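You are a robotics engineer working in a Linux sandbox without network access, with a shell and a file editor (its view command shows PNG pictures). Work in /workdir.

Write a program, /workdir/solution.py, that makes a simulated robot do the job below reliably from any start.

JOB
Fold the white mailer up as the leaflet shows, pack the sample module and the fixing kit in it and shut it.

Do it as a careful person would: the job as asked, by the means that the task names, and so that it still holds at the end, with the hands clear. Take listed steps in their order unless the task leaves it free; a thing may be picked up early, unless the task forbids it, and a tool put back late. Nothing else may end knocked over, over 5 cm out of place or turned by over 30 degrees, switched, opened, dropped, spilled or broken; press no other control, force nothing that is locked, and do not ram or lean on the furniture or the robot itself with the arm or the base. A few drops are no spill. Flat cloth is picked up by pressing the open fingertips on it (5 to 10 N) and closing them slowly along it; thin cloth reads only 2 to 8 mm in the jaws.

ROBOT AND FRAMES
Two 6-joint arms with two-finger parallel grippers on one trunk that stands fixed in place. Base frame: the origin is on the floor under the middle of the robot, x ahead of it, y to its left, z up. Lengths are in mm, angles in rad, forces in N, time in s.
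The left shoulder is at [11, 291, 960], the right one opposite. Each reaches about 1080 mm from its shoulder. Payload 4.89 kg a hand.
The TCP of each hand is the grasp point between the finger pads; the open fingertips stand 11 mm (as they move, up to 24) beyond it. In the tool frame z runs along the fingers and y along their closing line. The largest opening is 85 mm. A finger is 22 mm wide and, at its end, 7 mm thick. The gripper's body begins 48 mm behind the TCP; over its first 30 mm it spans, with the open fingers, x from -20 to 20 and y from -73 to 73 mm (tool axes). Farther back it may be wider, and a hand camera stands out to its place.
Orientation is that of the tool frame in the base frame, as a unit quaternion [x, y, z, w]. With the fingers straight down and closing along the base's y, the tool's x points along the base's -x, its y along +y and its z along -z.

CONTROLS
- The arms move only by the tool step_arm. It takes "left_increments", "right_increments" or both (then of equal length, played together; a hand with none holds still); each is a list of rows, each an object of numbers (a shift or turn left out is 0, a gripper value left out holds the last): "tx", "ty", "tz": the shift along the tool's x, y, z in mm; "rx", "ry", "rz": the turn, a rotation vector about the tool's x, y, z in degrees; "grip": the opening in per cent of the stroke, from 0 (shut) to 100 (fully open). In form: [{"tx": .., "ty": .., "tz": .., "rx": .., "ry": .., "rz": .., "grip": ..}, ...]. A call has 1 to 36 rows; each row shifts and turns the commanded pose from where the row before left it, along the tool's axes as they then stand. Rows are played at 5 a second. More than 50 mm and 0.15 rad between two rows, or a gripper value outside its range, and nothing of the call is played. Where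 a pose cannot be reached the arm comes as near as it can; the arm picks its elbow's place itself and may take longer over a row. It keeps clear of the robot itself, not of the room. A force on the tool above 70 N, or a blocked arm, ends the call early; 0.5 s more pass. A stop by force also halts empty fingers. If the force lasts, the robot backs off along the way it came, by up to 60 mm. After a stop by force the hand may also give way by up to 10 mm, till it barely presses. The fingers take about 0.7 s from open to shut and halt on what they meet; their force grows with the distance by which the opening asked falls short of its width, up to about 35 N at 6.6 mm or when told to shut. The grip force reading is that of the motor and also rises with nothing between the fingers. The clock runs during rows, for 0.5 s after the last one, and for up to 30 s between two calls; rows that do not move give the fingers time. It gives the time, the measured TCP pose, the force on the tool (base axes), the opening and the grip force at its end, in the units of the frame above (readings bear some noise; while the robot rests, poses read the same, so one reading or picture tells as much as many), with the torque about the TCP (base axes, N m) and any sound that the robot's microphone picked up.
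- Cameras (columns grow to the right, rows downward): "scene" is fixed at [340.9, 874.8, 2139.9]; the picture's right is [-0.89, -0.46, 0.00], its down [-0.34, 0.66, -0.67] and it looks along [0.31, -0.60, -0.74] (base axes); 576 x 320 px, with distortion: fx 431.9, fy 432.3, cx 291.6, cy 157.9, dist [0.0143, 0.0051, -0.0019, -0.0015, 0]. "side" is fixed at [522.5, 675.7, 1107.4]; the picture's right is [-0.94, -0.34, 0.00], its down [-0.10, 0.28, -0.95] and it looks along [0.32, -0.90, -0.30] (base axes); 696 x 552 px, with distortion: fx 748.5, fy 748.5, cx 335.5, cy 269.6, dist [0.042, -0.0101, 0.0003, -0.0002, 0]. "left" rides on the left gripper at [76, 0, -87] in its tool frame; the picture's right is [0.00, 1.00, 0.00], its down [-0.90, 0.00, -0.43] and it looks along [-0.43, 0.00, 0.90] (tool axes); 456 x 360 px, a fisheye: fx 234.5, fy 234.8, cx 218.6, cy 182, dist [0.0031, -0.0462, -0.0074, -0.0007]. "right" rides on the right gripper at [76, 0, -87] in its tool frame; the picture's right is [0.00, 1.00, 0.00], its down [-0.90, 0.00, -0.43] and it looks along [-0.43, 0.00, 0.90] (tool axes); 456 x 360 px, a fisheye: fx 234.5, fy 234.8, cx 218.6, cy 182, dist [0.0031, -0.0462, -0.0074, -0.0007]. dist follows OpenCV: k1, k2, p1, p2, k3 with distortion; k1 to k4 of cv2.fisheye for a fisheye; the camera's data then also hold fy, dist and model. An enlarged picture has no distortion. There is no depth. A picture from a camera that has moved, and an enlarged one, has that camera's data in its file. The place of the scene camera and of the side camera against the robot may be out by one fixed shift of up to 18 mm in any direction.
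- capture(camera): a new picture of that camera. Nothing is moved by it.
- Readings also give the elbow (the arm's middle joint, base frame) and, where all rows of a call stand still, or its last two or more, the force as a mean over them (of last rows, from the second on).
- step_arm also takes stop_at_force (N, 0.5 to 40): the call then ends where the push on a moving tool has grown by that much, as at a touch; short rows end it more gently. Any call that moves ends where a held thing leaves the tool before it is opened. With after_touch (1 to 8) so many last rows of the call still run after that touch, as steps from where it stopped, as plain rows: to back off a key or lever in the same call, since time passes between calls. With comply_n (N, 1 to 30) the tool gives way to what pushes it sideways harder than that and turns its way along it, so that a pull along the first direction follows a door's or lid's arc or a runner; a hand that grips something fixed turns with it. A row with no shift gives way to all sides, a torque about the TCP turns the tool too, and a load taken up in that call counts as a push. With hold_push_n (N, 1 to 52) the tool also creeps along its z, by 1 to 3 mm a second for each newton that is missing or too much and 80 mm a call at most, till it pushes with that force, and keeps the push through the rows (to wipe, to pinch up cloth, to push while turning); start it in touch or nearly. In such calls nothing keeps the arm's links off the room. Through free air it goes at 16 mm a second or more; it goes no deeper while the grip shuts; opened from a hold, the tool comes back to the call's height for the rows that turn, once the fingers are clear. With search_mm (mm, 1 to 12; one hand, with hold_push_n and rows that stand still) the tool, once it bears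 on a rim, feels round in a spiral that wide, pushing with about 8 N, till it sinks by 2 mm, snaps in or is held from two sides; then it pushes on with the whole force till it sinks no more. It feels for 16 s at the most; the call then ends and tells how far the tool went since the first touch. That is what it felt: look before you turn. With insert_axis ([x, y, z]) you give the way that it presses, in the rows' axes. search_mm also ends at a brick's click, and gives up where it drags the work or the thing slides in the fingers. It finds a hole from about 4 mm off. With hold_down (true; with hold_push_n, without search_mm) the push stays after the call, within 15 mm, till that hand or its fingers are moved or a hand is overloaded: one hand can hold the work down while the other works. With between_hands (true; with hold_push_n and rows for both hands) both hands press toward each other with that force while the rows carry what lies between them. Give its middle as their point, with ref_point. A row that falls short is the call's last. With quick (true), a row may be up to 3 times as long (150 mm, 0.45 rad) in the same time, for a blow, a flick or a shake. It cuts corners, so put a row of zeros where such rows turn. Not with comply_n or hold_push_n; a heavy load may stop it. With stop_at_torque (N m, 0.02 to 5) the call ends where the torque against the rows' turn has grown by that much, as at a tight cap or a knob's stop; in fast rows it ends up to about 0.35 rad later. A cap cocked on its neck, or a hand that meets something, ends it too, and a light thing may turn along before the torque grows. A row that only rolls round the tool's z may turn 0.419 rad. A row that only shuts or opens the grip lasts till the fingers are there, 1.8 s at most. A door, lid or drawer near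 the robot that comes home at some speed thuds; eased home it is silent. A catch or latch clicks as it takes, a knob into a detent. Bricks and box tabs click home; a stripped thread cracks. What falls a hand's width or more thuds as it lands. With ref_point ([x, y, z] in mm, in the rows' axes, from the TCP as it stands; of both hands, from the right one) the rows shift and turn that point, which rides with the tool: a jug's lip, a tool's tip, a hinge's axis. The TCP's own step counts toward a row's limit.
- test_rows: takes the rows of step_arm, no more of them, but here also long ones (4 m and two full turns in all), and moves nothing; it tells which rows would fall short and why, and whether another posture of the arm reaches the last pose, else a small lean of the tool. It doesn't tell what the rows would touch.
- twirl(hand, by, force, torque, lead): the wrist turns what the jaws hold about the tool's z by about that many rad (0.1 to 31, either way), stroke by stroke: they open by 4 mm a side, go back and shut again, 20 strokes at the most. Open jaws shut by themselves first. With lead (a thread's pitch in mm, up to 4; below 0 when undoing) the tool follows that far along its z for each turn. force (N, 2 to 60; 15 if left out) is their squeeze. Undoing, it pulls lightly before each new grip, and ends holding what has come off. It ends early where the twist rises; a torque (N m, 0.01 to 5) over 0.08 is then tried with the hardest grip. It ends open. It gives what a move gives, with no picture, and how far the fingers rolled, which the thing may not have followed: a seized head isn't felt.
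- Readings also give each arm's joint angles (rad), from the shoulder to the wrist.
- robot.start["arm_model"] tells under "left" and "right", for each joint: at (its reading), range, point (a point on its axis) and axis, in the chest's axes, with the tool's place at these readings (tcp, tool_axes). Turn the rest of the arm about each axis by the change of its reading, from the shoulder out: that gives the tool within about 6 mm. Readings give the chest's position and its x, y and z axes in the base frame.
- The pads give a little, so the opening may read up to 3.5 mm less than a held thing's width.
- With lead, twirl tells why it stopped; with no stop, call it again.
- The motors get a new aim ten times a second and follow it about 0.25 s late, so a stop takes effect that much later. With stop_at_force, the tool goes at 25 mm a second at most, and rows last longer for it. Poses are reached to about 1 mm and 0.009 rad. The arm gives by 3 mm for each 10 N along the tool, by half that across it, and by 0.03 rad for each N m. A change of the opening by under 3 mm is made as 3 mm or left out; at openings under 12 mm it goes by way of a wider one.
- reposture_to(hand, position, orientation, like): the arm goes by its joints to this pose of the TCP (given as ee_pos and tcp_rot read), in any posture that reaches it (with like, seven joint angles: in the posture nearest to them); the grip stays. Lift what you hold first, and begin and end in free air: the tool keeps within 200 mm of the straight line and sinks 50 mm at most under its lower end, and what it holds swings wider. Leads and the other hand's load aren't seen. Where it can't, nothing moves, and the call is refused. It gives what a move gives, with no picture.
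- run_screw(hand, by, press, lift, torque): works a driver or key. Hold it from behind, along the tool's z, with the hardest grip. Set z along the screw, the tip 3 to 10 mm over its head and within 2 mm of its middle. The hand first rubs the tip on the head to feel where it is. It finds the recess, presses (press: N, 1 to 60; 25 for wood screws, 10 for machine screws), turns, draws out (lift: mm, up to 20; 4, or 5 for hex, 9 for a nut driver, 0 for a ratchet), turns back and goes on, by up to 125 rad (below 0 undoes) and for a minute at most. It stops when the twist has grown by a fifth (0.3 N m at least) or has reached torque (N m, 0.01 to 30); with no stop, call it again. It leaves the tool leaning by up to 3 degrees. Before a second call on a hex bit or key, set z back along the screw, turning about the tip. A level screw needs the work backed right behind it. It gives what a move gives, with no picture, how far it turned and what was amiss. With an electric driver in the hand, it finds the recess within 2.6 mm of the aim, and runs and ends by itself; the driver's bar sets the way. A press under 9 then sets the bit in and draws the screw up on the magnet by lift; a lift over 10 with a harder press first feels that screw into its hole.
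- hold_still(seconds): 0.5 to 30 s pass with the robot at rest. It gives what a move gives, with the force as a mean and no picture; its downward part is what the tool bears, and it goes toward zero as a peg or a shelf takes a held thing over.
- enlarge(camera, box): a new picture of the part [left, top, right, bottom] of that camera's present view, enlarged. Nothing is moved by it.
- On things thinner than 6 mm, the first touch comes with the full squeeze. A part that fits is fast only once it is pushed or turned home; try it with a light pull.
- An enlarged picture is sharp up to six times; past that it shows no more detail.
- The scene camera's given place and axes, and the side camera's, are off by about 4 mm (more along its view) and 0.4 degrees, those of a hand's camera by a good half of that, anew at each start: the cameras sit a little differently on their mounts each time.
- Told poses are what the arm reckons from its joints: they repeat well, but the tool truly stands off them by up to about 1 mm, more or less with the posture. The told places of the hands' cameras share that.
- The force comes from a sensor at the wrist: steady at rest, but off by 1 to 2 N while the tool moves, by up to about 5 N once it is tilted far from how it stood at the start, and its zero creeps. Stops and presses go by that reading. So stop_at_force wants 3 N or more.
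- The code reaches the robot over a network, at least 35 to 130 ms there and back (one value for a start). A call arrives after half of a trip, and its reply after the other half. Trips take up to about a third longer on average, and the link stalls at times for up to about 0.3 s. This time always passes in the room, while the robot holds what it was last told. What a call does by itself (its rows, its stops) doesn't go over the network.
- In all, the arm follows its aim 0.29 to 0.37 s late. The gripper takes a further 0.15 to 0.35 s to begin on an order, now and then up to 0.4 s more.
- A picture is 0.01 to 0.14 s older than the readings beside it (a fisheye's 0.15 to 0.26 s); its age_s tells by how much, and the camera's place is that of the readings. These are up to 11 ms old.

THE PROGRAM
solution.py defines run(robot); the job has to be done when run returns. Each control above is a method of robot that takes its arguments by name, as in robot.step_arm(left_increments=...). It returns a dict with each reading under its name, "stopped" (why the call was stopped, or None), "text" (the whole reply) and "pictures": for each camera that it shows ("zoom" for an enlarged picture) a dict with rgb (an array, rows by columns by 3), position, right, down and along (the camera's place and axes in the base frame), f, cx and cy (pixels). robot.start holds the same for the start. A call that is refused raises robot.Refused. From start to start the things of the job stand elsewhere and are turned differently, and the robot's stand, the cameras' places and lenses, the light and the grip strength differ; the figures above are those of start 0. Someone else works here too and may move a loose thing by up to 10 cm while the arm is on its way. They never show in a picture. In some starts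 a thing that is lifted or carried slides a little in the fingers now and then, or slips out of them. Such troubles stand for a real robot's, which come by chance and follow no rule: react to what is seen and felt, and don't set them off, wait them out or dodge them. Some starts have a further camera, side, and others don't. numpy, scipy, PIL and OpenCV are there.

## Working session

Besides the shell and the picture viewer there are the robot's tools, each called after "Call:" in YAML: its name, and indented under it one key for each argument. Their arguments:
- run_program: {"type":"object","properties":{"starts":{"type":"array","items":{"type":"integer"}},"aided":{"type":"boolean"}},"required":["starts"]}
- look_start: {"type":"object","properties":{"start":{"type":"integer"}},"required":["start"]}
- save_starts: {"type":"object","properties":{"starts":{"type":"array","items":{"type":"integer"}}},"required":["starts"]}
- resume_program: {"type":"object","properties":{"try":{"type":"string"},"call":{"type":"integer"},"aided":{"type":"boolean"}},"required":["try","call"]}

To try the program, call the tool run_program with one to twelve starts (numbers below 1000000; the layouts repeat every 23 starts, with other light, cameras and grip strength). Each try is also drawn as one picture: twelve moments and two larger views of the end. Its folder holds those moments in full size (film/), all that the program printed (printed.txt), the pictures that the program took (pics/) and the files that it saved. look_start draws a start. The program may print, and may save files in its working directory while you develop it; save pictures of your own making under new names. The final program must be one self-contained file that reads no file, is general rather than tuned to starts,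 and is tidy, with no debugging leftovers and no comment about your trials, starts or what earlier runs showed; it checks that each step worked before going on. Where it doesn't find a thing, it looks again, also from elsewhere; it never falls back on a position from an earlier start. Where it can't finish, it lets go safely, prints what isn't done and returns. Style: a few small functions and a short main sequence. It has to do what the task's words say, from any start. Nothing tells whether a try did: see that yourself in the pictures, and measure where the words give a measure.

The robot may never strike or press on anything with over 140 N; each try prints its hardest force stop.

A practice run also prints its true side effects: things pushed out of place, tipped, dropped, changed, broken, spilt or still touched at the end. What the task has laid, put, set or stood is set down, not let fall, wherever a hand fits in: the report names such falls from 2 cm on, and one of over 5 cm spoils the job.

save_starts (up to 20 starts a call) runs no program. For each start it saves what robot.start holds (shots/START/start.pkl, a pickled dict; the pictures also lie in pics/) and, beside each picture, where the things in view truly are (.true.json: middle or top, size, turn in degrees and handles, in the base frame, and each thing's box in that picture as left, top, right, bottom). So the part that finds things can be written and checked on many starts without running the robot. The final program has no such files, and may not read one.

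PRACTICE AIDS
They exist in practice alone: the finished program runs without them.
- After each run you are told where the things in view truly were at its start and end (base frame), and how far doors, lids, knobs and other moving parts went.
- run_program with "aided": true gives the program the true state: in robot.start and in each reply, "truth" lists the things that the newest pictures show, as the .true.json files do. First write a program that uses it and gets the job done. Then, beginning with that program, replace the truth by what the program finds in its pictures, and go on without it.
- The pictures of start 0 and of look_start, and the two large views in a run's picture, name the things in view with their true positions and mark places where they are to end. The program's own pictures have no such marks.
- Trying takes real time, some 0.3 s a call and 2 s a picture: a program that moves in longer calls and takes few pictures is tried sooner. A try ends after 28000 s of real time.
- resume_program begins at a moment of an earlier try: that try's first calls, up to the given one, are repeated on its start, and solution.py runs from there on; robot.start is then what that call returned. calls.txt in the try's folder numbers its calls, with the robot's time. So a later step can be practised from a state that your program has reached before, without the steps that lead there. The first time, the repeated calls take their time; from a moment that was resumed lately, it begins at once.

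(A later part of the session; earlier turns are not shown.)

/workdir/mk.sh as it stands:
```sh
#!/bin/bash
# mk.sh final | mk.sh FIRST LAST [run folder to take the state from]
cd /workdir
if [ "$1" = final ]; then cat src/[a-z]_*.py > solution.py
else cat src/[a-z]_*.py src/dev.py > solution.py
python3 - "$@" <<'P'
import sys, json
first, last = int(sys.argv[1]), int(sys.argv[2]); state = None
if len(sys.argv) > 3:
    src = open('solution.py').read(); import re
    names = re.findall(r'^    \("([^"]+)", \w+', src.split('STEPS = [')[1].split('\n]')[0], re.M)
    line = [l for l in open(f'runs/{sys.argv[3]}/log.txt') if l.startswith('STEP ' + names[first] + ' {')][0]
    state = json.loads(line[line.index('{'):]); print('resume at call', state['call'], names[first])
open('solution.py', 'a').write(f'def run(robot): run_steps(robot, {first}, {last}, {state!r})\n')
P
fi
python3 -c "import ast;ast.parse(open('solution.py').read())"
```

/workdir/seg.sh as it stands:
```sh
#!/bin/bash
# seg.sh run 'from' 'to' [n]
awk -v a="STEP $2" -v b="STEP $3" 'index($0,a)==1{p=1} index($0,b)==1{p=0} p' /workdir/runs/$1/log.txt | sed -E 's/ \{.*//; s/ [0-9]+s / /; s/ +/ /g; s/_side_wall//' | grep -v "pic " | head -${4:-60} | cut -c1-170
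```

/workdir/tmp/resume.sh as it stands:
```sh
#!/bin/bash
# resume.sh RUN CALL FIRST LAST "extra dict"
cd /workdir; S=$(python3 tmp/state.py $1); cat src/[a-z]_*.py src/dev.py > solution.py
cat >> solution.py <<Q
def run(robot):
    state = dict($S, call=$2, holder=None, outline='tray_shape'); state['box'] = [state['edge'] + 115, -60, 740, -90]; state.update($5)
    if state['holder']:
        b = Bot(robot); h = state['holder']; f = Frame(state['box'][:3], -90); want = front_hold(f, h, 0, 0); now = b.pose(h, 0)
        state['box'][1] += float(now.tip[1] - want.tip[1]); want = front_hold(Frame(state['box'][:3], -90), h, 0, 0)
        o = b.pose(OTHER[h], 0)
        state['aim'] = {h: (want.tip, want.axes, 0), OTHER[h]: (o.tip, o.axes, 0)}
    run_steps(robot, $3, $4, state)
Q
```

```bash
cd /workdir && ./seg.sh 066_start220 "raising the front" zz 50; awk '{d=$2-p; p=$2; if ($1>70 && $1<120) printf "%s:%.1f%s ", $1,d,($4=="step_arm"?"":substr($4,1,1))} END{print ""}' runs/060_start225/calls.txt;  awk '{d=$2-p; p=$2; if ($1>70 && $1<140) printf "%s:%.1f%s ", $1,d,($4=="step_arm"?"":substr($4,1,1))} END{print ""}' runs/060_start233/calls.txt
```

```text
STEP raising the front wall
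 BOXERR uv [-1.4 0.7] 0.0
#91 find_box:429 B=100 L=20 lbe=-37 box(685,-163,741;41,0) mod(794,282,752;-180,0) kit(793,-625,749;0,0) 
 FIT BACK_UP n=2 (686,-163;41) share=0.85 err 1.2,0.2,-0.0
#94 carry_by_lid:651 l F=0,0,0 w=85.2 z=254 rbe=-37 
 FIT BACK_UP n=1 (686,-163;41) share=0.79 err 1.1,0.4,0.1
#97 carry_by_lid:653 l F=0,-1,0 w=85.2 z=183 
#98 carry_by_lid:654 l F=0,-1,1 w=2.8 z=189 B=79 L=14 T=-3 box(693,-172,742;41,0) 
#99 carry_by_lid:659 l F=0,0,-1 w=2.8 z=224 box(693,-172,776;41,0) 
#100 carry_by_lid:659 l F=0,0,-1 w=2.8 z=225 box(678,-140,777;6,1) 
#101 carry_by_lid:659 l F=0,0,-1 w=2.8 z=225 box(665,-104,777;-29,0) 
#102 carry_by_lid:659 l F=0,0,-1 w=2.8 z=225 box(652,-64,777;-65,0) 
#103 carry_by_lid:660 l F=0,0,-1 w=2.8 z=193 box(651,-63,744;-65,0) 
#104 carry_by_lid:661 l F=0,0,0 w=85.2 z=193 T=-1 box(652,-63,742;-65,0) 
#105 carry_by_lid:662 l F=0,0,0 w=0.0 z=290 
 FIT BACK_UP n=2 (654,-63;-65) share=1.00 err 1.9,-0.0,-0.0
#109 hold_down:582 r F=2,1,1 w=0.0 z=13 box(651,-59,742;-63,0) 
#110 hold_down:583 r F=-4,2,20 w=0.0 z=7 
 FIT BACK_UP n=1 (654,-60;-63) share=1.00 err 2.5,-1.3,-0.3
#113 scoop:611 l F=0,0,1 w=0.0 z=-16 
#114 scoop:612 l F=-2,-2,1 w=0.0 z=-17 F=6 
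#115 raise_front_wall:684 l F=-6,2,6 w=0.0 z=31 F=137 B=84 lfe=-4 rfe=-4 box(662,-48,741;-71,0) 
#116 raise_front_wall:685 lfe=-6 rfe=-6 
#117 raise_front_wall:686 l F=0,0,1 w=0.0 z=42 F=79 lfe=-1 rfe=-1 
#118 raise_front_wall:687 l F=0,-2,0 w=0.0 z=76 
#119 let_up:589 r F=0,0,0 w=0.0 z=281 
#120 raise_front_wall:689 l F=0,0,-1 w=0.0 z=290 
 FIT ENDS_UP n=2 (664,-49;-71) share=1.00 err 1.7,-0.9,-0.3
 CLEAR [12.4 19.9 27.3]
STEP setting the box square
 BOXERR uv [-1.4 -1.4] 0.3
#124 free_hands:751 l F=0,0,0 w=0.0 z=290 r F=0,0,0 w=0.0 z=290 
 FIT ENDS_UP n=2 (663,-48;-71) share=1.00 err 1.3,-0.3,-0.2
#128 take_front_wall:720 l F=0,1,0 w=60.8 z=73 
#129 take_front_wall:721 l F=0,1,0 w=60.8 z=21 
#130 take_front_wall:722 l F=0,0,0 w=2.8 z=14 F=75 
#131 bring_to_workplace:760 l F=-1,0,0 w=2.8 z=20 F=72 box(708,-59,745;-90,3) 
#132 lower_box:728 l F=0,0,0 w=2.8 z=15 F=75 box(709,-60,742;-90,0) 
 FIT ENDS_UP n=1 (710,-60;-90) share=1.00 err 2.0,0.3,-0.2
PRINT END F=75 B=84 L=16 lbe=-37 rbe=-37 box(708,-60,742;-90,0) mod(794,282,752;-180,0) kit(793,-625,749;0,0)
71:3.1 72:3.1 73:3.0 74:1.9 75:1.3 76:3.2 77:1.1h 78:0.1c 79:0.0c 80:3.8 81:1.1h 82:0.0c 83:0.9 84:2.1 85:0.9 86:3.1 87:3.0 88:3.1 89:3.0 90:3.1 91:1.8 92:1.3 93:4.1 94:1.0h 95:0.0c 96:0.1c 97:4.3 98:2.1 99:1.0h 100:0.1c 101:3.9 102:2.6 103:5.7 104:4.7 105:2.2 106:3.6h 107:1.2 108:5.6h 109:4.2 110:3.8 111:1.0h 112:0.1c 113:0.1c 114:1.1h 115:0.0c 116:0.1c 117:3.5 118:3.5 119:0.8 
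71:1.4 72:1.6 73:1.5 74:1.5 75:3.5 76:1.5 77:1.0h 78:0.1c 79:0.0c 80:2.5 81:1.1h 82:0.0c 83:0.1c 84:2.5 85:1.0h 86:0.1c 87:0.1c 88:4.1 89:1.0h 90:0.1c 91:0.8 92:2.3 93:0.8 94:3.2 95:3.1 96:3.0 97:2.5 98:1.3 99:4.1 100:1.0h 101:0.1c 102:0.0c 103:3.6 104:1.0h 105:0.1c 106:0.9 107:2.1 108:0.9 109:3.1 110:3.1 111:3.0 112:1.3 113:1.3 114:4.1 115:1.0h 116:0.0c 117:0.1c 118:4.3 119:2.1 120:1.1h 121:0.0c 122:3.9 123:3.6 124:5.6 125:4.7 126:2.3 127:3.6h 128:1.2 129:5.6h 130:4.3 131:3.7 132:1.1h 133:0.0c 134:0.1c 135:1.1h 136:0.0c 137:0.1c 138:3.4 139:3.4 
```

```bash
cd /workdir && tmp/resume.sh 060_start225 113 4 6 "dict(outline='BACK_UP', box=[689,-193,740,19])"
```

```text
(no output)
```

Call:
resume_program:
  try: "060_start225"
  call: 113
  aided: true

```text
start 225: the program ran to its end; ended at 256 s after 44 calls; force stops 0; side effects: sp box front is still touched; picture: runs/067_start225/film.png
truly, at the start (base frame, mm): white mailer middle [761.0, -199.0, 741.0], turned -79.0 degrees; sample module middle [840.0, 97.0, 752.0], turned -158.0 degrees; white mailer inside top [765.0, -198.0, 743.0], turned -79.0 degrees; fixing kit middle [671.0, -590.0, 749.0], turned -16.0 degrees; white mailer right front ear middle [702.0, -332.0, 741.0], turned to -0.0 degrees (shut 90.0, open 0.0); white mailer left front ear middle [654.0, -99.0, 741.0], turned to -0.0 degrees (shut 90.0, open 0.0); white mailer left inner wall middle [721.0, -1.0, 741.0], turned to 0.0 degrees (shut 90.0, open 0.0); white mailer right inner wall middle [802.0, -397.0, 741.0], turned to 0.0 degrees (shut 90.0, open 0.0); white mailer left wall top middle [728.0, -35.0, 741.0], turned to 0.0 degrees (shut 90.0, open 0.0); white mailer right wall top middle [795.0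, -362.0, 741.0], turned to 0.0 degrees (shut 90.0, open 0.0); white mailer right outer wall middle [787.0, -327.0, 741.0], turned to -0.0 degrees (shut 90.0, open 0.0); white mailer left outer wall middle [735.0, -70.0, 741.0], turned to -0.0 degrees (shut 90.0, open 0.0); white mailer front wall middle [677.0, -216.0, 741.0], turned to 0.0 degrees (shut 90.0, open 0.0); white mailer left back ear middle [821.0, -65.0, 741.0], turned to 0.0 degrees (shut 90.0, open 0.0); white mailer right back ear middle [868.0, -298.0, 741.0], turned to 0.0 degrees (shut 90.0, open 0.0)
truly, at the end (base frame, mm): white mailer middle [708.0, -57.0, 742.0], turned -90.0 degrees; sample module middle [794.0, 281.0, 752.0], turned -180.0 degrees; white mailer inside top [712.0, -57.0, 743.0], turned -90.0 degrees; fixing kit middle [794.0, -624.0, 749.0], turned 1.0 degrees; white mailer front wall middle [646.0, -57.0, 773.0], turned to 75.2 degrees (shut 90.0, open 0.0); white mailer left front ear middle [643.0, 61.0, 771.0], turned to -8.1 degrees (shut 90.0, open 0.0); white mailer left outer wall middle [708.0, 74.0, 742.0], turned to 0.2 degrees (shut 90.0, open 0.0); white mailer back wall middle [765.0, -57.0, 774.0], turned to 85.9 degrees (shut 90.0, open 0.0); white mailer left wall top middle [708.0, 110.0, 742.0], turned to 0.1 degrees (shut 90.0, open 0.0); white mailer left back ear middle [776.0, 59.0, 772.0], turned to -30.1 degrees (shut 90.0, open 0.0); white mailer lid middle [769.0, -57.0, 859.0], turned to 2.5 degrees (shut 90.0, open 0.0); white mailer left lid wing middle [768.0, 54.0, 859.0], turned to 0.0 degrees (shut 90.0, open 0.0); white mailer right front ear middle [644.0, -176.0, 771.0], turned to -8.1 degrees (shut 90.0, open 0.0); white mailer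 left inner wall middle [708.0, 145.0, 742.0], turned to -0.0 degrees (shut 90.0, open 0.0); white mailer right outer wall middle [709.0, -188.0, 742.0], turned to 0.4 degrees (shut 90.0, open 0.0); white mailer right back ear middle [777.0, -173.0, 772.0], turned to -30.1 degrees (shut 90.0, open 0.0)
truly, parts that move: white mailer right front ear turns from 90 (shut) to 0 (open) degrees: -0 at the start, -21.2 to 0.2 on the way, -8.1 at the end; white mailer left front ear turns from 90 (shut) to 0 (open) degrees: -0 at the start, -21.2 to 0.2 on the way, -8.1 at the end; white mailer left inner wall turns from 90 (shut) to 0 (open) degrees: 0 at the start, 0 to 0 on the way, -0 at the end; white mailer right inner wall turns from 90 (shut) to 0 (open) degrees: 0 at the start, 0 to 0 on the way, -0 at the end; white mailer left wall top turns from 90 (shut) to 0 (open) degrees: 0 at the start, 0 to 0.1 on the way, 0.1 at the end; white mailer right wall top turns from 90 (shut) to 0 (open) degrees: 0 at the start, 0 to 0 on the way, 0 at the end; white mailer right outer wall turns from 90 (shut) to 0 (open) degrees: -0 at the start, -0 to 0.4 on the way, 0.4 at the end; white mailer left outer wall turns from 90 (shut) to 0 (open) degrees: -0 at the start, -0.1 to 0.5 on the way, 0.2 at the end
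#157 END F=75 B=86 L=2 lfe=-8 rfe=-8 lbe=-30 rbe=-30 box(708,-57,741;-90,0) mod(794,281,752;-180,0) kit(794,-624,749;1,0)
```

```bash
cd /workdir && ./seg.sh 067_start225 "raising the front" zz 30; tmp/resume.sh 060_start233 134 4 6 "dict(outline='BACK_UP', box=[736,-147,740,27])"
```

```text
STEP raising the front wall
 BOXERR uv [0. 0.] 0.0
#114 find_box:429 B=94 L=3 lbe=-30 box(689,-193,741;19,0) mod(794,281,752;-180,0) kit(794,-624,749;1,0) 
 FIT BACK_UP n=2 (691,-193;19) share=0.98 err 2.0,0.0,-0.0
#117 carry_by_lid:651 l F=-2,0,0 w=85.2 z=254 rbe=-30 
 FIT BACK_UP n=1 (691,-193;19) share=1.00 err 2.1,0.1,0.3
#120 carry_by_lid:653 l F=-1,0,0 w=85.2 z=184 B=97 
#121 carry_by_lid:654 l F=-1,-1,0 w=2.8 z=189 B=86 T=2 box(693,-205,742;19,0) 
#122 carry_by_lid:659 l F=-1,0,-1 w=2.8 z=224 B=78 T=-1 box(691,-196,766;19,11) 
#123 carry_by_lid:659 l F=-2,-2,-2 w=2.8 z=224 box(681,-151,765;-9,12) 
#124 carry_by_lid:659 l F=-2,-2,-1 w=2.8 z=224 box(670,-105,765;-37,12) 
#125 carry_by_lid:659 l F=-2,-2,-2 w=2.8 z=224 box(662,-59,765;-65,12) 
#126 carry_by_lid:660 l F=-2,-2,0 w=2.8 z=193 B=87 box(660,-60,743;-65,1) 
#127 carry_by_lid:661 l F=-2,-2,0 w=85.2 z=192 box(661,-61,741;-65,0) 
#128 carry_by_lid:662 l F=-1,-1,0 w=0.0 z=290 
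 FIT BACK_UP n=2 (662,-62;-65) share=1.00 err 1.3,-1.0,0.3
#132 hold_down:582 r F=-1,-4,7 w=0.0 z=7 
#133 hold_down:583 r F=-6,-2,21 w=0.0 z=7 
 FIT BACK_UP n=1 (662,-61;-64) share=1.00 err 2.4,-0.9,0.6
#136 scoop:611 l F=-3,2,-1 w=0.0 z=-16 
#137 scoop:612 l F=-4,0,0 w=0.0 z=-17 F=6 
#138 raise_front_wall:684 l F=-11,4,10 w=0.0 z=33 F=143 lfe=-16 rfe=-16 box(664,-56,741;-67,0) 
#139 raise_front_wall:685 lfe=-21 rfe=-21 
#140 raise_front_wall:686 l F=-2,1,0 w=0.0 z=42 F=83 lfe=-8 rfe=-8 
#141 raise_front_wall:687 l F=-2,1,-1 w=0.0 z=76 
#142 let_up:589 r F=0,0,-1 w=0.0 z=282 
#143 raise_front_wall:689 l F=-1,0,0 w=0.0 z=290 
 FIT ENDS_UP n=2 (665,-56;-67) share=1.00 err 1.4,-0.3,-0.4
 CLEAR [23.5 30.4 30.8]
STEP setting the box square
```

Call:
resume_program:
  try: "060_start233"
  call: 134
  aided: true

```text
start 233: the program ran to its end; ended at 286 s after 44 calls; force stops 0; side effects: sp box front is still touched; picture: runs/068_start233/film.png
truly, at the start (base frame, mm): white mailer middle [811.0, -299.0, 741.0], turned -44.0 degrees; sample module middle [891.0, 26.0, 752.0], turned -71.0 degrees; white mailer inside top [814.0, -297.0, 743.0], turned -44.0 degrees; fixing kit middle [809.0, -572.0, 749.0], turned 79.0 degrees; white mailer left inner wall middle [665.0, -160.0, 741.0], turned to -0.0 degrees (shut 90.0, open 0.0); white mailer left front ear middle [667.0, -279.0, 741.0], turned to -0.0 degrees (shut 90.0, open 0.0); white mailer left wall top middle [690.0, -184.0, 741.0], turned to -0.0 degrees (shut 90.0, open 0.0); white mailer left back ear middle [784.0, -156.0, 741.0], turned to 0.0 degrees (shut 90.0, open 0.0); white mailer left lid wing middle [849.0, -99.0, 741.0], turned to 0.0 degrees (shut 90.0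, open 0.0); white mailer left outer wall middle [716.0, -209.0, 741.0], turned to -0.0 degrees (shut 90.0, open 0.0); white mailer front wall middle [752.0, -362.0, 741.0], turned to 0.0 degrees (shut 90.0, open 0.0)
truly, at the end (base frame, mm): white mailer middle [758.0, -58.0, 742.0], turned -90.0 degrees; sample module middle [841.0, 281.0, 752.0], turned 0.0 degrees; white mailer inside top [762.0, -58.0, 743.0], turned -90.0 degrees; fixing kit middle [842.0, -623.0, 749.0], turned 0.0 degrees; white mailer front wall middle [695.0, -58.0, 773.0], turned to 74.9 degrees (shut 90.0, open 0.0); white mailer left front ear middle [691.0, 60.0, 771.0], turned to -8.9 degrees (shut 90.0, open 0.0); white mailer left outer wall middle [757.0, 73.0, 742.0], turned to 0.1 degrees (shut 90.0, open 0.0); white mailer back wall middle [813.0, -57.0, 774.0], turned to 87.1 degrees (shut 90.0, open 0.0); white mailer left wall top middle [757.0, 109.0, 742.0], turned to -0.0 degrees (shut 90.0, open 0.0); white mailer left back ear middle [826.0, 57.0, 772.0], turned to -34.7 degrees (shut 90.0, open 0.0); white mailer lid middle [815.0, -57.0, 859.0], turned to 2.8 degrees (shut 90.0, open 0.0); white mailer left lid wing middle [814.0, 54.0, 859.0], turned to 0.0 degrees (shut 90.0, open 0.0); white mailer right front ear middle [693.0, -177.0, 771.0], turned to -8.9 degrees (shut 90.0, open 0.0); white mailer left inner wall middle [757.0, 144.0, 742.0], turned to -0.0 degrees (shut 90.0, open 0.0); white mailer right outer wall middle [758.0, -189.0, 742.0], turned to 0.2 degrees (shut 90.0, open 0.0); white mailer tuck flap middle [815.0, -57.0, 940.0], turned to -0.5 degrees (shut 90.0, open 0.0)
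truly, parts that move: white mailer left inner wall turns from 90 (shut) to 0 (open) degrees: -0 at the start, -0 to -0 on the way, -0 at the end; white mailer left front ear turns from 90 (shut) to 0 (open) degrees: -0 at the start, -22.2 to 0.4 on the way, -8.9 at the end; white mailer left wall top turns from 90 (shut) to 0 (open) degrees: -0 at the start, -0 to -0 on the way, -0 at the end; white mailer left back ear turns from 90 (shut) to 0 (open) degrees: 0 at the start, -70.3 to 0 on the way, -34.7 at the end; white mailer left lid wing turns from 90 (shut) to 0 (open) degrees: 0 at the start, 0 to 0 on the way, 0 at the end; white mailer left outer wall turns from 90 (shut) to 0 (open) degrees: -0 at the start, -0.1 to 0.3 on the way, 0.1 at the end; white mailer front wall turns from 90 (shut) to 0 (open) degrees: 0 at the start, 0 to 144.6 on the way, 74.9 at the end; white mailer back wall turns from 90 (shut) to 0 (open) degrees: -0 at the start, -0 to 160.1 on the way, 87.1 at the end
#178 END F=75 B=87 L=3 lfe=-9 rfe=-9 lbe=-35 rbe=-35 box(758,-58,742;-90,0) mod(841,281,752;0,0) kit(842,-623,749;0,0)
```

```bash
cd /workdir && ./seg.sh 068_start233 "raising the front" zz 30; ./mk.sh final; rm -rf src_069; cp -r src src_069
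```

```text
STEP raising the front wall
 BOXERR uv [0. 0.] 0.0
#135 find_box:429 B=95 L=3 lbe=-35 box(736,-147,742;27,0) mod(841,281,752;0,0) kit(842,-623,749;0,0) 
 FIT BACK_UP n=2 (737,-148;27) share=1.00 err 1.4,-0.8,-0.0
#138 carry_by_lid:651 l F=1,0,0 w=84.7 z=255 rbe=-35 
 FIT BACK_UP n=1 (738,-148;27) share=1.00 err 2.1,-0.6,-0.1
#141 carry_by_lid:653 l F=0,0,0 w=84.7 z=183 B=97 
#142 carry_by_lid:654 l F=0,-1,0 w=2.9 z=190 B=88 box(739,-154,742;27,1) 
#143 carry_by_lid:659 l F=1,0,-1 w=2.9 z=224 B=79 box(738,-153,768;27,10) 
#144 carry_by_lid:659 l F=1,0,-1 w=2.9 z=225 box(728,-121,767;-3,11) 
#145 carry_by_lid:659 l F=0,-1,0 w=2.9 z=225 box(719,-91,767;-34,11) 
#146 carry_by_lid:659 l F=0,0,0 w=2.9 z=225 box(711,-61,767;-65,11) 
#147 carry_by_lid:660 l F=1,0,0 w=2.9 z=193 B=88 box(709,-60,744;-65,2) 
#148 carry_by_lid:661 l F=1,0,1 w=64.8 z=186 box(709,-61,741;-65,0) 
#149 carry_by_lid:662 l F=0,0,0 w=0.0 z=290 
 FIT BACK_UP n=2 (711,-63;-65) share=1.00 err 1.8,-2.2,0.3
#153 hold_down:582 r F=-2,-8,4 w=0.0 z=7 
#154 hold_down:583 r F=-7,-7,21 w=0.0 z=7 
 FIT BACK_UP n=1 (711,-63;-65) share=1.00 err 1.7,-2.3,0.4
#157 scoop:611 l F=0,-2,0 w=0.0 z=-16 
#158 scoop:612 l F=-4,-2,-1 w=0.0 z=-16 F=6 
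#159 raise_front_wall:684 l F=-9,2,9 w=0.0 z=34 F=143 lfe=-17 rfe=-17 box(712,-58,741;-67,0) 
#160 raise_front_wall:685 lfe=-22 rfe=-22 
#161 raise_front_wall:686 l F=0,-1,0 w=0.0 z=42 F=83 lfe=-9 rfe=-9 
#162 raise_front_wall:687 l F=0,-1,0 w=0.0 z=76 
#163 let_up:589 r F=0,1,0 w=0.0 z=281 
#164 raise_front_wall:689 l F=0,0,0 w=0.0 z=289 
 FIT ENDS_UP n=2 (714,-59;-67) share=1.00 err 1.7,-1.3,0.2
 CLEAR [24.8 30.1 30.5]
STEP setting the box square
```

Call:
run_program:
  starts: [236,237,238,239,240,241,242,243,244,245,246,247]

```text
start 236: the program ran to its end; ended at 646 s after 350 calls; force stops 0; side effects: none; picture: runs/069_start236/film.png
truly, at the start (base frame, mm): white mailer middle [805.0, -338.0, 741.0], turned 144.0 degrees; sample module middle [766.0, 71.0, 752.0], turned 78.0 degrees; white mailer inside top [802.0, -342.0, 743.0], turned 144.0 degrees; fixing kit middle [844.0, -678.0, 749.0], turned -167.0 degrees; white mailer tuck flap middle [655.0, -542.0, 741.0], turned to -0.0 degrees (shut 90.0, open 0.0); white mailer right lid wing middle [614.0, -411.0, 741.0], turned to 0.0 degrees (shut 90.0, open 0.0); white mailer lid middle [703.0, -477.0, 741.0], turned to -0.0 degrees (shut 90.0, open 0.0); white mailer right back ear middle [659.0, -337.0, 741.0], turned to 0.0 degrees (shut 90.0, open 0.0); white mailer right inner wall middle [642.0, -219.0, 741.0], turned to -0.0 degrees (shut 90.0, open 0.0); white mailer back wall middle [754.0, -408.0, 741.0], turned to -0.0 degrees (shut 90.0, open 0.0); white mailer left lid wing middle [793.0, -542.0, 741.0], turned to 0.0 degrees (shut 90.0, open 0.0); white mailer right front ear middle [759.0, -199.0, 741.0], turned to -0.0 degrees (shut 90.0, open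 0.0); white mailer right wall top middle [670.0, -240.0, 741.0], turned to -0.0 degrees (shut 90.0, open 0.0); white mailer right outer wall middle [699.0, -261.0, 741.0], turned to -0.0 degrees (shut 90.0, open 0.0); white mailer left back ear middle [850.0, -477.0, 741.0], turned to 0.0 degrees (shut 90.0, open 0.0)
truly, at the end (base frame, mm): white mailer middle [770.0, -55.0, 741.0], turned -96.0 degrees; sample module middle [769.0, -54.0, 755.0], turned 82.0 degrees; white mailer inside top [773.0, -55.0, 743.0], turned -96.0 degrees; fixing kit middle [772.0, -50.0, 776.0], turned -97.0 degrees; white mailer right wall top middle [760.0, -150.0, 806.0], turned to 93.0 degrees (shut 90.0, open 0.0); white mailer left wall top middle [779.0, 40.0, 807.0], turned to 88.2 degrees (shut 90.0, open 0.0); white mailer left front ear middle [749.0, 43.0, 773.0], turned to 89.5 degrees (shut 90.0, open 0.0); white mailer right front ear middle [729.0, -146.0, 773.0], turned to 89.5 degrees (shut 90.0, open 0.0); white mailer right outer wall middle [759.0, -153.0, 774.0], turned to 89.6 degrees (shut 90.0, open 0.0); white mailer right lid wing middle [762.0, -142.0, 780.0], turned to 89.1 degrees (shut 90.0, open 0.0); white mailer right inner wall middle [760.0, -146.0, 774.0], turned to 86.3 degrees (shut 90.0, open 0.0); white mailer left outer wall middle [780.0, 43.0, 774.0], turned to 89.6 degrees (shut 90.0, open 0.0); white mailer left lid wing middle [780.0, 32.0, 781.0], turned to 89.1 degrees (shut 90.0, open 0.0); white mailer left inner wall middle [779.0, 36.0, 775.0], turned to 91.1 degrees (shut 90.0, open 0.0); white mailer right back ear middle [789.0, -152.0, 772.0], turned to 89.5 degrees (shut 90.0, open 0.0); white mailer left back ear middle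 [809.0, 37.0, 772.0], turned to 89.5 degrees (shut 90.0, open 0.0)
truly, parts that move: white mailer tuck flap turns from 90 (shut) to 0 (open) degrees: -0 at the start, -0.8 to 130.7 on the way, 88.6 at the end; white mailer right lid wing turns from 90 (shut) to 0 (open) degrees: 0 at the start, -0.2 to 163.7 on the way, 89.1 at the end; white mailer lid turns from 90 (shut) to 0 (open) degrees: -0 at the start, -42.4 to 91.1 on the way, 91.1 at the end; white mailer right back ear turns from 90 (shut) to 0 (open) degrees: 0 at the start, -75.7 to 172 on the way, 89.5 at the end; white mailer right inner wall turns from 90 (shut) to 0 (open) degrees: -0 at the start, -0 to 109.9 on the way, 86.3 at the end; white mailer back wall turns from 90 (shut) to 0 (open) degrees: -0 at the start, -0 to 161.7 on the way, 91.1 at the end; white mailer left lid wing turns from 90 (shut) to 0 (open) degrees: 0 at the start, 0 to 161.6 on the way, 89.1 at the end; white mailer right front ear turns from 90 (shut) to 0 (open) degrees: -0 at the start, -20.5 to 169.2 on the way, 89.5 at the end
The mailer is folded, packed and shut.

start 237: the program ran to its end; ended at 685 s after 370 calls; force stops 0; side effects: none; picture: runs/069_start237/film.png
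truly, at the start (base frame, mm): white mailer middle [782.0, -325.0, 741.0], turned -90.0 degrees; sample module middle [734.0, 75.0, 752.0], turned -88.0 degrees; white mailer inside top [786.0, -325.0, 743.0], turned -90.0 degrees; fixing kit middle [775.0, -654.0, 749.0], turned -19.0 degrees; white mailer left front ear middle [697.0, -206.0, 741.0], turned to -0.0 degrees (shut 90.0, open 0.0); white mailer left inner wall middle [782.0, -123.0, 741.0], turned to 0.0 degrees (shut 90.0, open 0.0); white mailer left wall top middle [782.0, -158.0, 741.0], turned to 0.0 degrees (shut 90.0, open 0.0); white mailer right front ear middle [697.0, -444.0, 741.0], turned to -0.0 degrees (shut 90.0, open 0.0); white mailer left outer wall middle [782.0, -194.0, 741.0], turned to -0.0 degrees (shut 90.0, open 0.0); white mailer front wall middle [696.0, -325.0, 741.0], turned to 0.0 degrees (shut 90.0, open 0.0); white mailer right inner wall middle [782.0, -527.0, 741.0], turned to 0.0 degrees (shut 90.0, open 0.0); white mailer right wall top middle [782.0, -492.0, 741.0], turned to 0.0 degrees (shut 90.0, open 0.0); white mailer right outer wall middle [782.0, -456.0, 741.0], turned to -0.0 degrees (shut 90.0, open 0.0); white mailer left back ear middle [867.0, -206.0, 741.0], turned to 0.0 degrees (shut 90.0, open 0.0)
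truly, at the end (base frame, mm): white mailer middle [718.0, -60.0, 741.0], turned -91.0 degrees; sample module middle [713.0, -62.0, 755.0], turned -90.0 degrees; white mailer inside top [722.0, -60.0, 743.0], turned -91.0 degrees; fixing kit middle [721.0, -57.0, 776.0], turned 89.0 degrees; white mailer right wall top middle [716.0, -155.0, 806.0], turned to 91.2 degrees (shut 90.0, open 0.0); white mailer left wall top middle [720.0, 35.0, 806.0], turned to 91.9 degrees (shut 90.0, open 0.0); white mailer right front ear middle [685.0, -154.0, 773.0], turned to 89.5 degrees (shut 90.0, open 0.0); white mailer left front ear middle [689.0, 36.0, 773.0], turned to 89.5 degrees (shut 90.0, open 0.0); white mailer right outer wall middle [716.0, -158.0, 774.0], turned to 89.6 degrees (shut 90.0, open 0.0); white mailer left outer wall middle [720.0, 39.0, 774.0], turned to 89.6 degrees (shut 90.0, open 0.0); white mailer right lid wing middle [717.0, -147.0, 781.0], turned to 89.1 degrees (shut 90.0, open 0.0); white mailer right inner wall middle [716.0, -151.0, 774.0], turned to 88.2 degrees (shut 90.0, open 0.0); white mailer left lid wing middle [720.0, 27.0, 781.0], turned to 89.1 degrees (shut 90.0, open 0.0); white mailer left inner wall middle [720.0, 31.0, 774.0], turned to 87.4 degrees (shut 90.0, open 0.0); white mailer right back ear middle [745.0, -156.0, 772.0], turned to 89.5 degrees (shut 90.0, open 0.0); white mailer left back ear middle [749.0, 35.0, 772.0], turned to 89.5 degrees (shut 90.0, open 0.0)
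truly, parts that move: white mailer left front ear turns from 90 (shut) to 0 (open) degrees: -0 at the start, -21.4 to 170.7 on the way, 89.5 at the end; white mailer left inner wall turns from 90 (shut) to 0 (open) degrees: 0 at the start, 0 to 110.6 on the way, 87.4 at the end; white mailer left wall top turns from 90 (shut) to 0 (open) degrees: 0 at the start, 0 to 99.4 on the way, 91.9 at the end; white mailer right front ear turns from 90 (shut) to 0 (open) degrees: -0 at the start, -21.4 to 167.7 on the way, 89.5 at the end; white mailer left outer wall turns from 90 (shut) to 0 (open) degrees: -0 at the start, -0 to 92.4 on the way, 89.6 at the end; white mailer front wall turns from 90 (shut) to 0 (open) degrees: 0 at the start, 0 to 144.3 on the way, 89.2 at the end; white mailer right inner wall turns from 90 (shut) to 0 (open) degrees: 0 at the start, 0 to 109.3 on the way, 88.2 at the end; white mailer right wall top turns from 90 (shut) to 0 (open) degrees: 0 at the start, 0 to 99.5 on the way, 91.2 at the end
The mailer is folded, packed and shut.

start 238: the program ran to its end; ended at 699 s after 391 calls; force stops 0; side effects: none; picture: runs/069_start238/film.png
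truly, at the start (base frame, mm): white mailer middle [734.0, -214.0, 741.0], turned -124.0 degrees; sample module middle [892.0, 115.0, 752.0], turned 141.0 degrees; white mailer inside top [738.0, -216.0, 743.0], turned -124.0 degrees; fixing kit middle [784.0, -621.0, 749.0], turned 123.0 degrees; white mailer right inner wall middle [622.0, -382.0, 741.0], turned to 0.0 degrees (shut 90.0, open 0.0); white mailer right wall top middle [642.0, -353.0, 741.0], turned to 0.0 degrees (shut 90.0, open 0.0); white mailer right front ear middle [598.0, -265.0, 741.0], turned to -0.0 degrees (shut 90.0, open 0.0); white mailer right outer wall middle [662.0, -323.0, 741.0], turned to -0.0 degrees (shut 90.0, open 0.0); white mailer left front ear middle [729.0, -68.0, 741.0], turned to -0.0 degrees (shut 90.0, open 0.0); white mailer right back ear middle [739.0, -360.0, 741.0], turned to 0.0 degrees (shut 90.0, open 0.0); white mailer front wall middle [663.0, -166.0, 741.0], turned to 0.0 degrees (shut 90.0, open 0.0); white mailer left inner wall middle [846.0, -45.0, 741.0], turned to 0.0 degrees (shut 90.0, open 0.0); white mailer left wall top middle [827.0, -75.0, 741.0], turned to 0.0 degrees (shut 90.0, open 0.0); white mailer left outer wall middle [807.0, -105.0, 741.0], turned to -0.0 degrees (shut 90.0, open 0.0)
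truly, at the end (base frame, mm): white mailer middle [717.0, -60.0, 741.0], turned -90.0 degrees; sample module middle [710.0, -62.0, 755.0], turned 90.0 degrees; white mailer inside top [721.0, -60.0, 743.0], turned -90.0 degrees; fixing kit middle [715.0, -62.0, 776.0], turned -90.0 degrees; white mailer left wall top middle [717.0, 35.0, 806.0], turned to 92.0 degrees (shut 90.0, open 0.0); white mailer right wall top middle [717.0, -155.0, 806.0], turned to 92.5 degrees (shut 90.0, open 0.0); white mailer left front ear middle [687.0, 35.0, 773.0], turned to 89.5 degrees (shut 90.0, open 0.0); white mailer right front ear middle [686.0, -155.0, 773.0], turned to 89.5 degrees (shut 90.0, open 0.0); white mailer left outer wall middle [717.0, 38.0, 774.0], turned to 89.6 degrees (shut 90.0, open 0.0); white mailer right outer wall middle [717.0, -159.0, 774.0], turned to 89.6 degrees (shut 90.0, open 0.0); white mailer left lid wing middle [718.0, 27.0, 781.0], turned to 89.1 degrees (shut 90.0, open 0.0); white mailer right lid wing middle [718.0, -148.0, 781.0], turned to 89.1 degrees (shut 90.0, open 0.0); white mailer left inner wall middle [717.0, 31.0, 774.0], turned to 87.4 degrees (shut 90.0, open 0.0); white mailer right inner wall middle [717.0, -152.0, 774.0], turned to 86.9 degrees (shut 90.0, open 0.0); white mailer left back ear middle [747.0, 35.0, 772.0], turned to 89.5 degrees (shut 90.0, open 0.0); white mailer right back ear middle [746.0, -155.0, 772.0], turned to 89.5 degrees (shut 90.0, open 0.0)
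truly, parts that move: white mailer right inner wall turns from 90 (shut) to 0 (open) degrees: 0 at the start, 0 to 109.6 on the way, 86.9 at the end; white mailer right wall top turns from 90 (shut) to 0 (open) degrees: 0 at the start, 0 to 99.3 on the way, 92.5 at the end; white mailer right front ear turns from 90 (shut) to 0 (open) degrees: -0 at the start, -18.1 to 167.7 on the way, 89.5 at the end; white mailer right outer wall turns from 90 (shut) to 0 (open) degrees: -0 at the start, -2.1 to 92.6 on the way, 89.6 at the end; white mailer left front ear turns from 90 (shut) to 0 (open) degrees: -0 at the start, -18.1 to 168.6 on the way, 89.5 at the end; white mailer right back ear turns from 90 (shut) to 0 (open) degrees: 0 at the start, -72.7 to 170 on the way, 89.5 at the end; white mailer front wall turns from 90 (shut) to 0 (open) degrees: 0 at the start, 0 to 143.1 on the way, 89.3 at the end; white mailer left inner wall turns from 90 (shut) to 0 (open) degrees: 0 at the start, 0 to 110 on the way, 87.4 at the end
The mailer is folded, packed and shut.

start 239: the program ran to its end; ended at 724 s after 388 calls; force stops 0; side effects: none; picture: runs/069_start239/film.png
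truly, at the start (base frame, mm): white mailer middle [734.0, -257.0, 741.0], turned -104.0 degrees; sample module middle [763.0, 150.0, 752.0], turned -73.0 degrees; white mailer inside top [738.0, -258.0, 743.0], turned -104.0 degrees; fixing kit middle [880.0, -574.0, 749.0], turned -149.0 degrees; white mailer left front ear middle [680.0, -122.0, 741.0], turned to -0.0 degrees (shut 90.0, open 0.0); white mailer left inner wall middle [782.0, -61.0, 741.0], turned to 0.0 degrees (shut 90.0, open 0.0); white mailer left wall top middle [774.0, -95.0, 741.0], turned to 0.0 degrees (shut 90.0, open 0.0); white mailer left outer wall middle [765.0, -130.0, 741.0], turned to -0.0 degrees (shut 90.0, open 0.0); white mailer right front ear middle [623.0, -352.0, 741.0], turned to -0.0 degrees (shut 90.0, open 0.0); white mailer front wall middle [650.0, -237.0, 741.0], turned to 0.0 degrees (shut 90.0, open 0.0); white mailer right inner wall middle [686.0, -453.0, 741.0], turned to 0.0 degrees (shut 90.0, open 0.0); white mailer left back ear middle [845.0, -162.0, 741.0], turned to 0.0 degrees (shut 90.0, open 0.0); white mailer right wall top middle [695.0, -419.0, 741.0], turned to 0.0 degrees (shut 90.0, open 0.0); white mailer right outer wall middle [703.0, -384.0, 741.0], turned to -0.0 degrees (shut 90.0, open 0.0); white mailer back wall middle [818.0, -278.0, 741.0], turned to -0.0 degrees (shut 90.0, open 0.0); white mailer left lid wing middle [927.0, -190.0, 741.0], turned to 0.0 degrees (shut 90.0, open 0.0)
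truly, at the end (base frame, mm): white mailer middle [717.0, -57.0, 741.0], turned -90.0 degrees; sample module middle [711.0, -61.0, 755.0], turned -91.0 degrees; white mailer inside top [721.0, -57.0, 743.0], turned -90.0 degrees; fixing kit middle [713.0, -56.0, 776.0], turned -89.0 degrees; white mailer left wall top middle [717.0, 38.0, 806.0], turned to 92.4 degrees (shut 90.0, open 0.0); white mailer right wall top middle [717.0, -152.0, 806.0], turned to 93.8 degrees (shut 90.0, open 0.0); white mailer left front ear middle [686.0, 38.0, 773.0], turned to 89.5 degrees (shut 90.0, open 0.0); white mailer right front ear middle [687.0, -152.0, 773.0], turned to 89.5 degrees (shut 90.0, open 0.0); white mailer left outer wall middle [717.0, 42.0, 774.0], turned to 89.6 degrees (shut 90.0, open 0.0); white mailer left lid wing middle [718.0, 30.0, 782.0], turned to 89.0 degrees (shut 90.0, open 0.0); white mailer right outer wall middle [717.0, -156.0, 774.0], turned to 89.6 degrees (shut 90.0, open 0.0); white mailer left inner wall middle [717.0, 34.0, 774.0], turned to 87.0 degrees (shut 90.0, open 0.0); white mailer right lid wing middle [718.0, -144.0, 782.0], turned to 89.0 degrees (shut 90.0, open 0.0); white mailer right inner wall middle [717.0, -148.0, 774.0], turned to 85.5 degrees (shut 90.0, open 0.0); white mailer left back ear middle [746.0, 38.0, 772.0], turned to 89.5 degrees (shut 90.0, open 0.0); white mailer right back ear middle [747.0, -152.0, 772.0], turned to 89.5 degrees (shut 90.0, open 0.0)
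truly, parts that move: white mailer left front ear turns from 90 (shut) to 0 (open) degrees: -0 at the start, -21.1 to 169.1 on the way, 89.5 at the end; white mailer left inner wall turns from 90 (shut) to 0 (open) degrees: 0 at the start, 0 to 109.8 on the way, 87 at the end; white mailer left wall top turns from 90 (shut) to 0 (open) degrees: 0 at the start, 0 to 99.5 on the way, 92.4 at the end; white mailer left outer wall turns from 90 (shut) to 0 (open) degrees: -0 at the start, -0 to 92.7 on the way, 89.6 at the end; white mailer right front ear turns from 90 (shut) to 0 (open) degrees: -0 at the start, -21.1 to 167.7 on the way, 89.5 at the end; white mailer front wall turns from 90 (shut) to 0 (open) degrees: 0 at the start, 0 to 144.2 on the way, 89.4 at the end; white mailer right inner wall turns from 90 (shut) to 0 (open) degrees: 0 at the start, 0 to 102.8 on the way, 85.5 at the end; white mailer left back ear turns from 90 (shut) to 0 (open) degrees: 0 at the start, -75.4 to 168.3 on the way, 89.5 at the end
The mailer is folded, packed and shut.

start 240: the program ran to its end; ended at 683 s after 388 calls; force stops 0; side effects: none; picture: runs/069_start240/film.png
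truly, at the start (base frame, mm): white mailer middle [789.0, -267.0, 741.0], turned -159.0 degrees; sample module middle [710.0, 47.0, 752.0], turned -87.0 degrees; white mailer inside top [791.0, -271.0, 743.0], turned -159.0 degrees; fixing kit middle [733.0, -574.0, 749.0], turned -141.0 degrees; white mailer right inner wall middle [601.0, -340.0, 741.0], turned to -0.0 degrees (shut 90.0, open 0.0); white mailer right lid wing middle [747.0, -467.0, 741.0], turned to 0.0 degrees (shut 90.0, open 0.0); white mailer right back ear middle [709.0, -389.0, 741.0], turned to 0.0 degrees (shut 90.0, open 0.0); white mailer right wall top middle [633.0, -327.0, 741.0], turned to -0.0 degrees (shut 90.0, open 0.0); white mailer right outer wall middle [667.0, -315.0, 741.0], turned to -0.0 degrees (shut 90.0, open 0.0); white mailer right front ear middle [648.0, -231.0, 741.0], turned to -0.0 degrees (shut 90.0, open 0.0); white mailer lid middle [851.0, -427.0, 741.0], turned to -0.0 degrees (shut 90.0, open 0.0); white mailer back wall middle [820.0, -348.0, 741.0], turned to -0.0 degrees (shut 90.0, open 0.0); white mailer tuck flap middle [880.0, -503.0, 741.0], turned to -0.0 degrees (shut 90.0, open 0.0)
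truly, at the end (base frame, mm): white mailer middle [719.0, -62.0, 741.0], turned -90.0 degrees; sample module middle [715.0, -61.0, 755.0], turned -91.0 degrees; white mailer inside top [723.0, -62.0, 743.0], turned -90.0 degrees; fixing kit middle [720.0, -60.0, 776.0], turned -91.0 degrees; white mailer right wall top middle [719.0, -157.0, 806.0], turned to 92.1 degrees (shut 90.0, open 0.0); white mailer left wall top middle [720.0, 34.0, 806.0], turned to 92.5 degrees (shut 90.0, open 0.0); white mailer right front ear middle [688.0, -156.0, 773.0], turned to 89.5 degrees (shut 90.0, open 0.0); white mailer left front ear middle [689.0, 34.0, 773.0], turned to 89.5 degrees (shut 90.0, open 0.0); white mailer right outer wall middle [719.0, -160.0, 774.0], turned to 89.6 degrees (shut 90.0, open 0.0); white mailer left outer wall middle [720.0, 37.0, 774.0], turned to 89.6 degrees (shut 90.0, open 0.0); white mailer right lid wing middle [720.0, -149.0, 780.0], turned to 89.1 degrees (shut 90.0, open 0.0); white mailer right inner wall middle [719.0, -153.0, 774.0], turned to 87.3 degrees (shut 90.0, open 0.0); white mailer left lid wing middle [721.0, 26.0, 780.0], turned to 89.1 degrees (shut 90.0, open 0.0); white mailer left inner wall middle [720.0, 30.0, 774.0], turned to 86.9 degrees (shut 90.0, open 0.0); white mailer right back ear middle [748.0, -157.0, 772.0], turned to 89.5 degrees (shut 90.0, open 0.0); white mailer left back ear middle [749.0, 33.0, 772.0], turned to 89.5 degrees (shut 90.0, open 0.0)
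truly, parts that move: white mailer right inner wall turns from 90 (shut) to 0 (open) degrees: -0 at the start, -0 to 110.2 on the way, 87.3 at the end; white mailer right lid wing turns from 90 (shut) to 0 (open) degrees: 0 at the start, -0.3 to 160.8 on the way, 89.1 at the end; white mailer right back ear turns from 90 (shut) to 0 (open) degrees: 0 at the start, -76.3 to 172 on the way, 89.5 at the end; white mailer right wall top turns from 90 (shut) to 0 (open) degrees: -0 at the start, -0 to 99.4 on the way, 92.1 at the end; white mailer right outer wall turns from 90 (shut) to 0 (open) degrees: -0 at the start, -2.2 to 92.5 on the way, 89.6 at the end; white mailer right front ear turns from 90 (shut) to 0 (open) degrees: -0 at the start, -18.4 to 168.5 on the way, 89.5 at the end; white mailer lid turns from 90 (shut) to 0 (open) degrees: -0 at the start, -43.2 to 91.4 on the way, 91.4 at the end; white mailer back wall turns from 90 (shut) to 0 (open) degrees: -0 at the start, -0 to 161.8 on the way, 91.2 at the end
The mailer is folded, packed and shut.

start 241: the program ran to its end; ended at 482 s after 250 calls; force stops 0; side effects: none; picture: runs/069_start241/film.png
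truly, at the start (base frame, mm): white mailer middle [763.0, -333.0, 741.0], turned -98.0 degrees; sample module middle [753.0, 108.0, 752.0], turned 148.0 degrees; white mailer inside top [767.0, -333.0, 743.0], turned -98.0 degrees; fixing kit middle [752.0, -655.0, 749.0], turned 143.0 degrees; white mailer left inner wall middle [790.0, -132.0, 741.0], turned to 0.0 degrees (shut 90.0, open 0.0); white mailer left wall top middle [785.0, -167.0, 741.0], turned to 0.0 degrees (shut 90.0, open 0.0); white mailer left front ear middle [694.0, -203.0, 741.0], turned to -0.0 degrees (shut 90.0, open 0.0); white mailer left outer wall middle [780.0, -203.0, 741.0], turned to -0.0 degrees (shut 90.0, open 0.0); white mailer left back ear middle [863.0, -226.0, 741.0], turned to 0.0 degrees (shut 90.0, open 0.0)
truly, at the end (base frame, mm): white mailer middle [707.0, -58.0, 741.0], turned -90.0 degrees; sample module middle [790.0, 282.0, 752.0], turned -180.0 degrees; white mailer inside top [711.0, -58.0, 743.0], turned -90.0 degrees; fixing kit middle [752.0, -655.0, 749.0], turned 143.0 degrees; white mailer left inner wall middle [707.0, 114.0, 815.0], turned to 0.8 degrees (shut 90.0, open 0.0); white mailer left wall top middle [707.0, 89.0, 790.0], turned to 0.9 degrees (shut 90.0, open 0.0); white mailer right wall top middle [706.0, -200.0, 792.0], turned to 51.2 degrees (shut 90.0, open 0.0); white mailer right inner wall middle [706.0, -171.0, 810.0], turned to 55.5 degrees (shut 90.0, open 0.0); white mailer left front ear middle [672.0, 39.0, 776.0], turned to 85.9 degrees (shut 90.0, open 0.0); white mailer right front ear middle [672.0, -154.0, 776.0], turned to 85.6 degrees (shut 90.0, open 0.0); white mailer left lid wing middle [786.0, 53.0, 855.0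], turned to 0.0 degrees (shut 90.0, open 0.0); white mailer right lid wing middle [785.0, -169.0, 855.0], turned to 1.3 degrees (shut 90.0, open 0.0); white mailer left outer wall middle [707.0, 64.0, 764.0], turned to 44.6 degrees (shut 90.0, open 0.0); white mailer right outer wall middle [706.0, -178.0, 765.0], turned to 46.7 degrees (shut 90.0, open 0.0); white mailer left back ear middle [739.0, 39.0, 774.0], turned to 86.6 degrees (shut 90.0, open 0.0); white mailer right back ear middle [739.0, -155.0, 774.0], turned to 84.8 degrees (shut 90.0, open 0.0)
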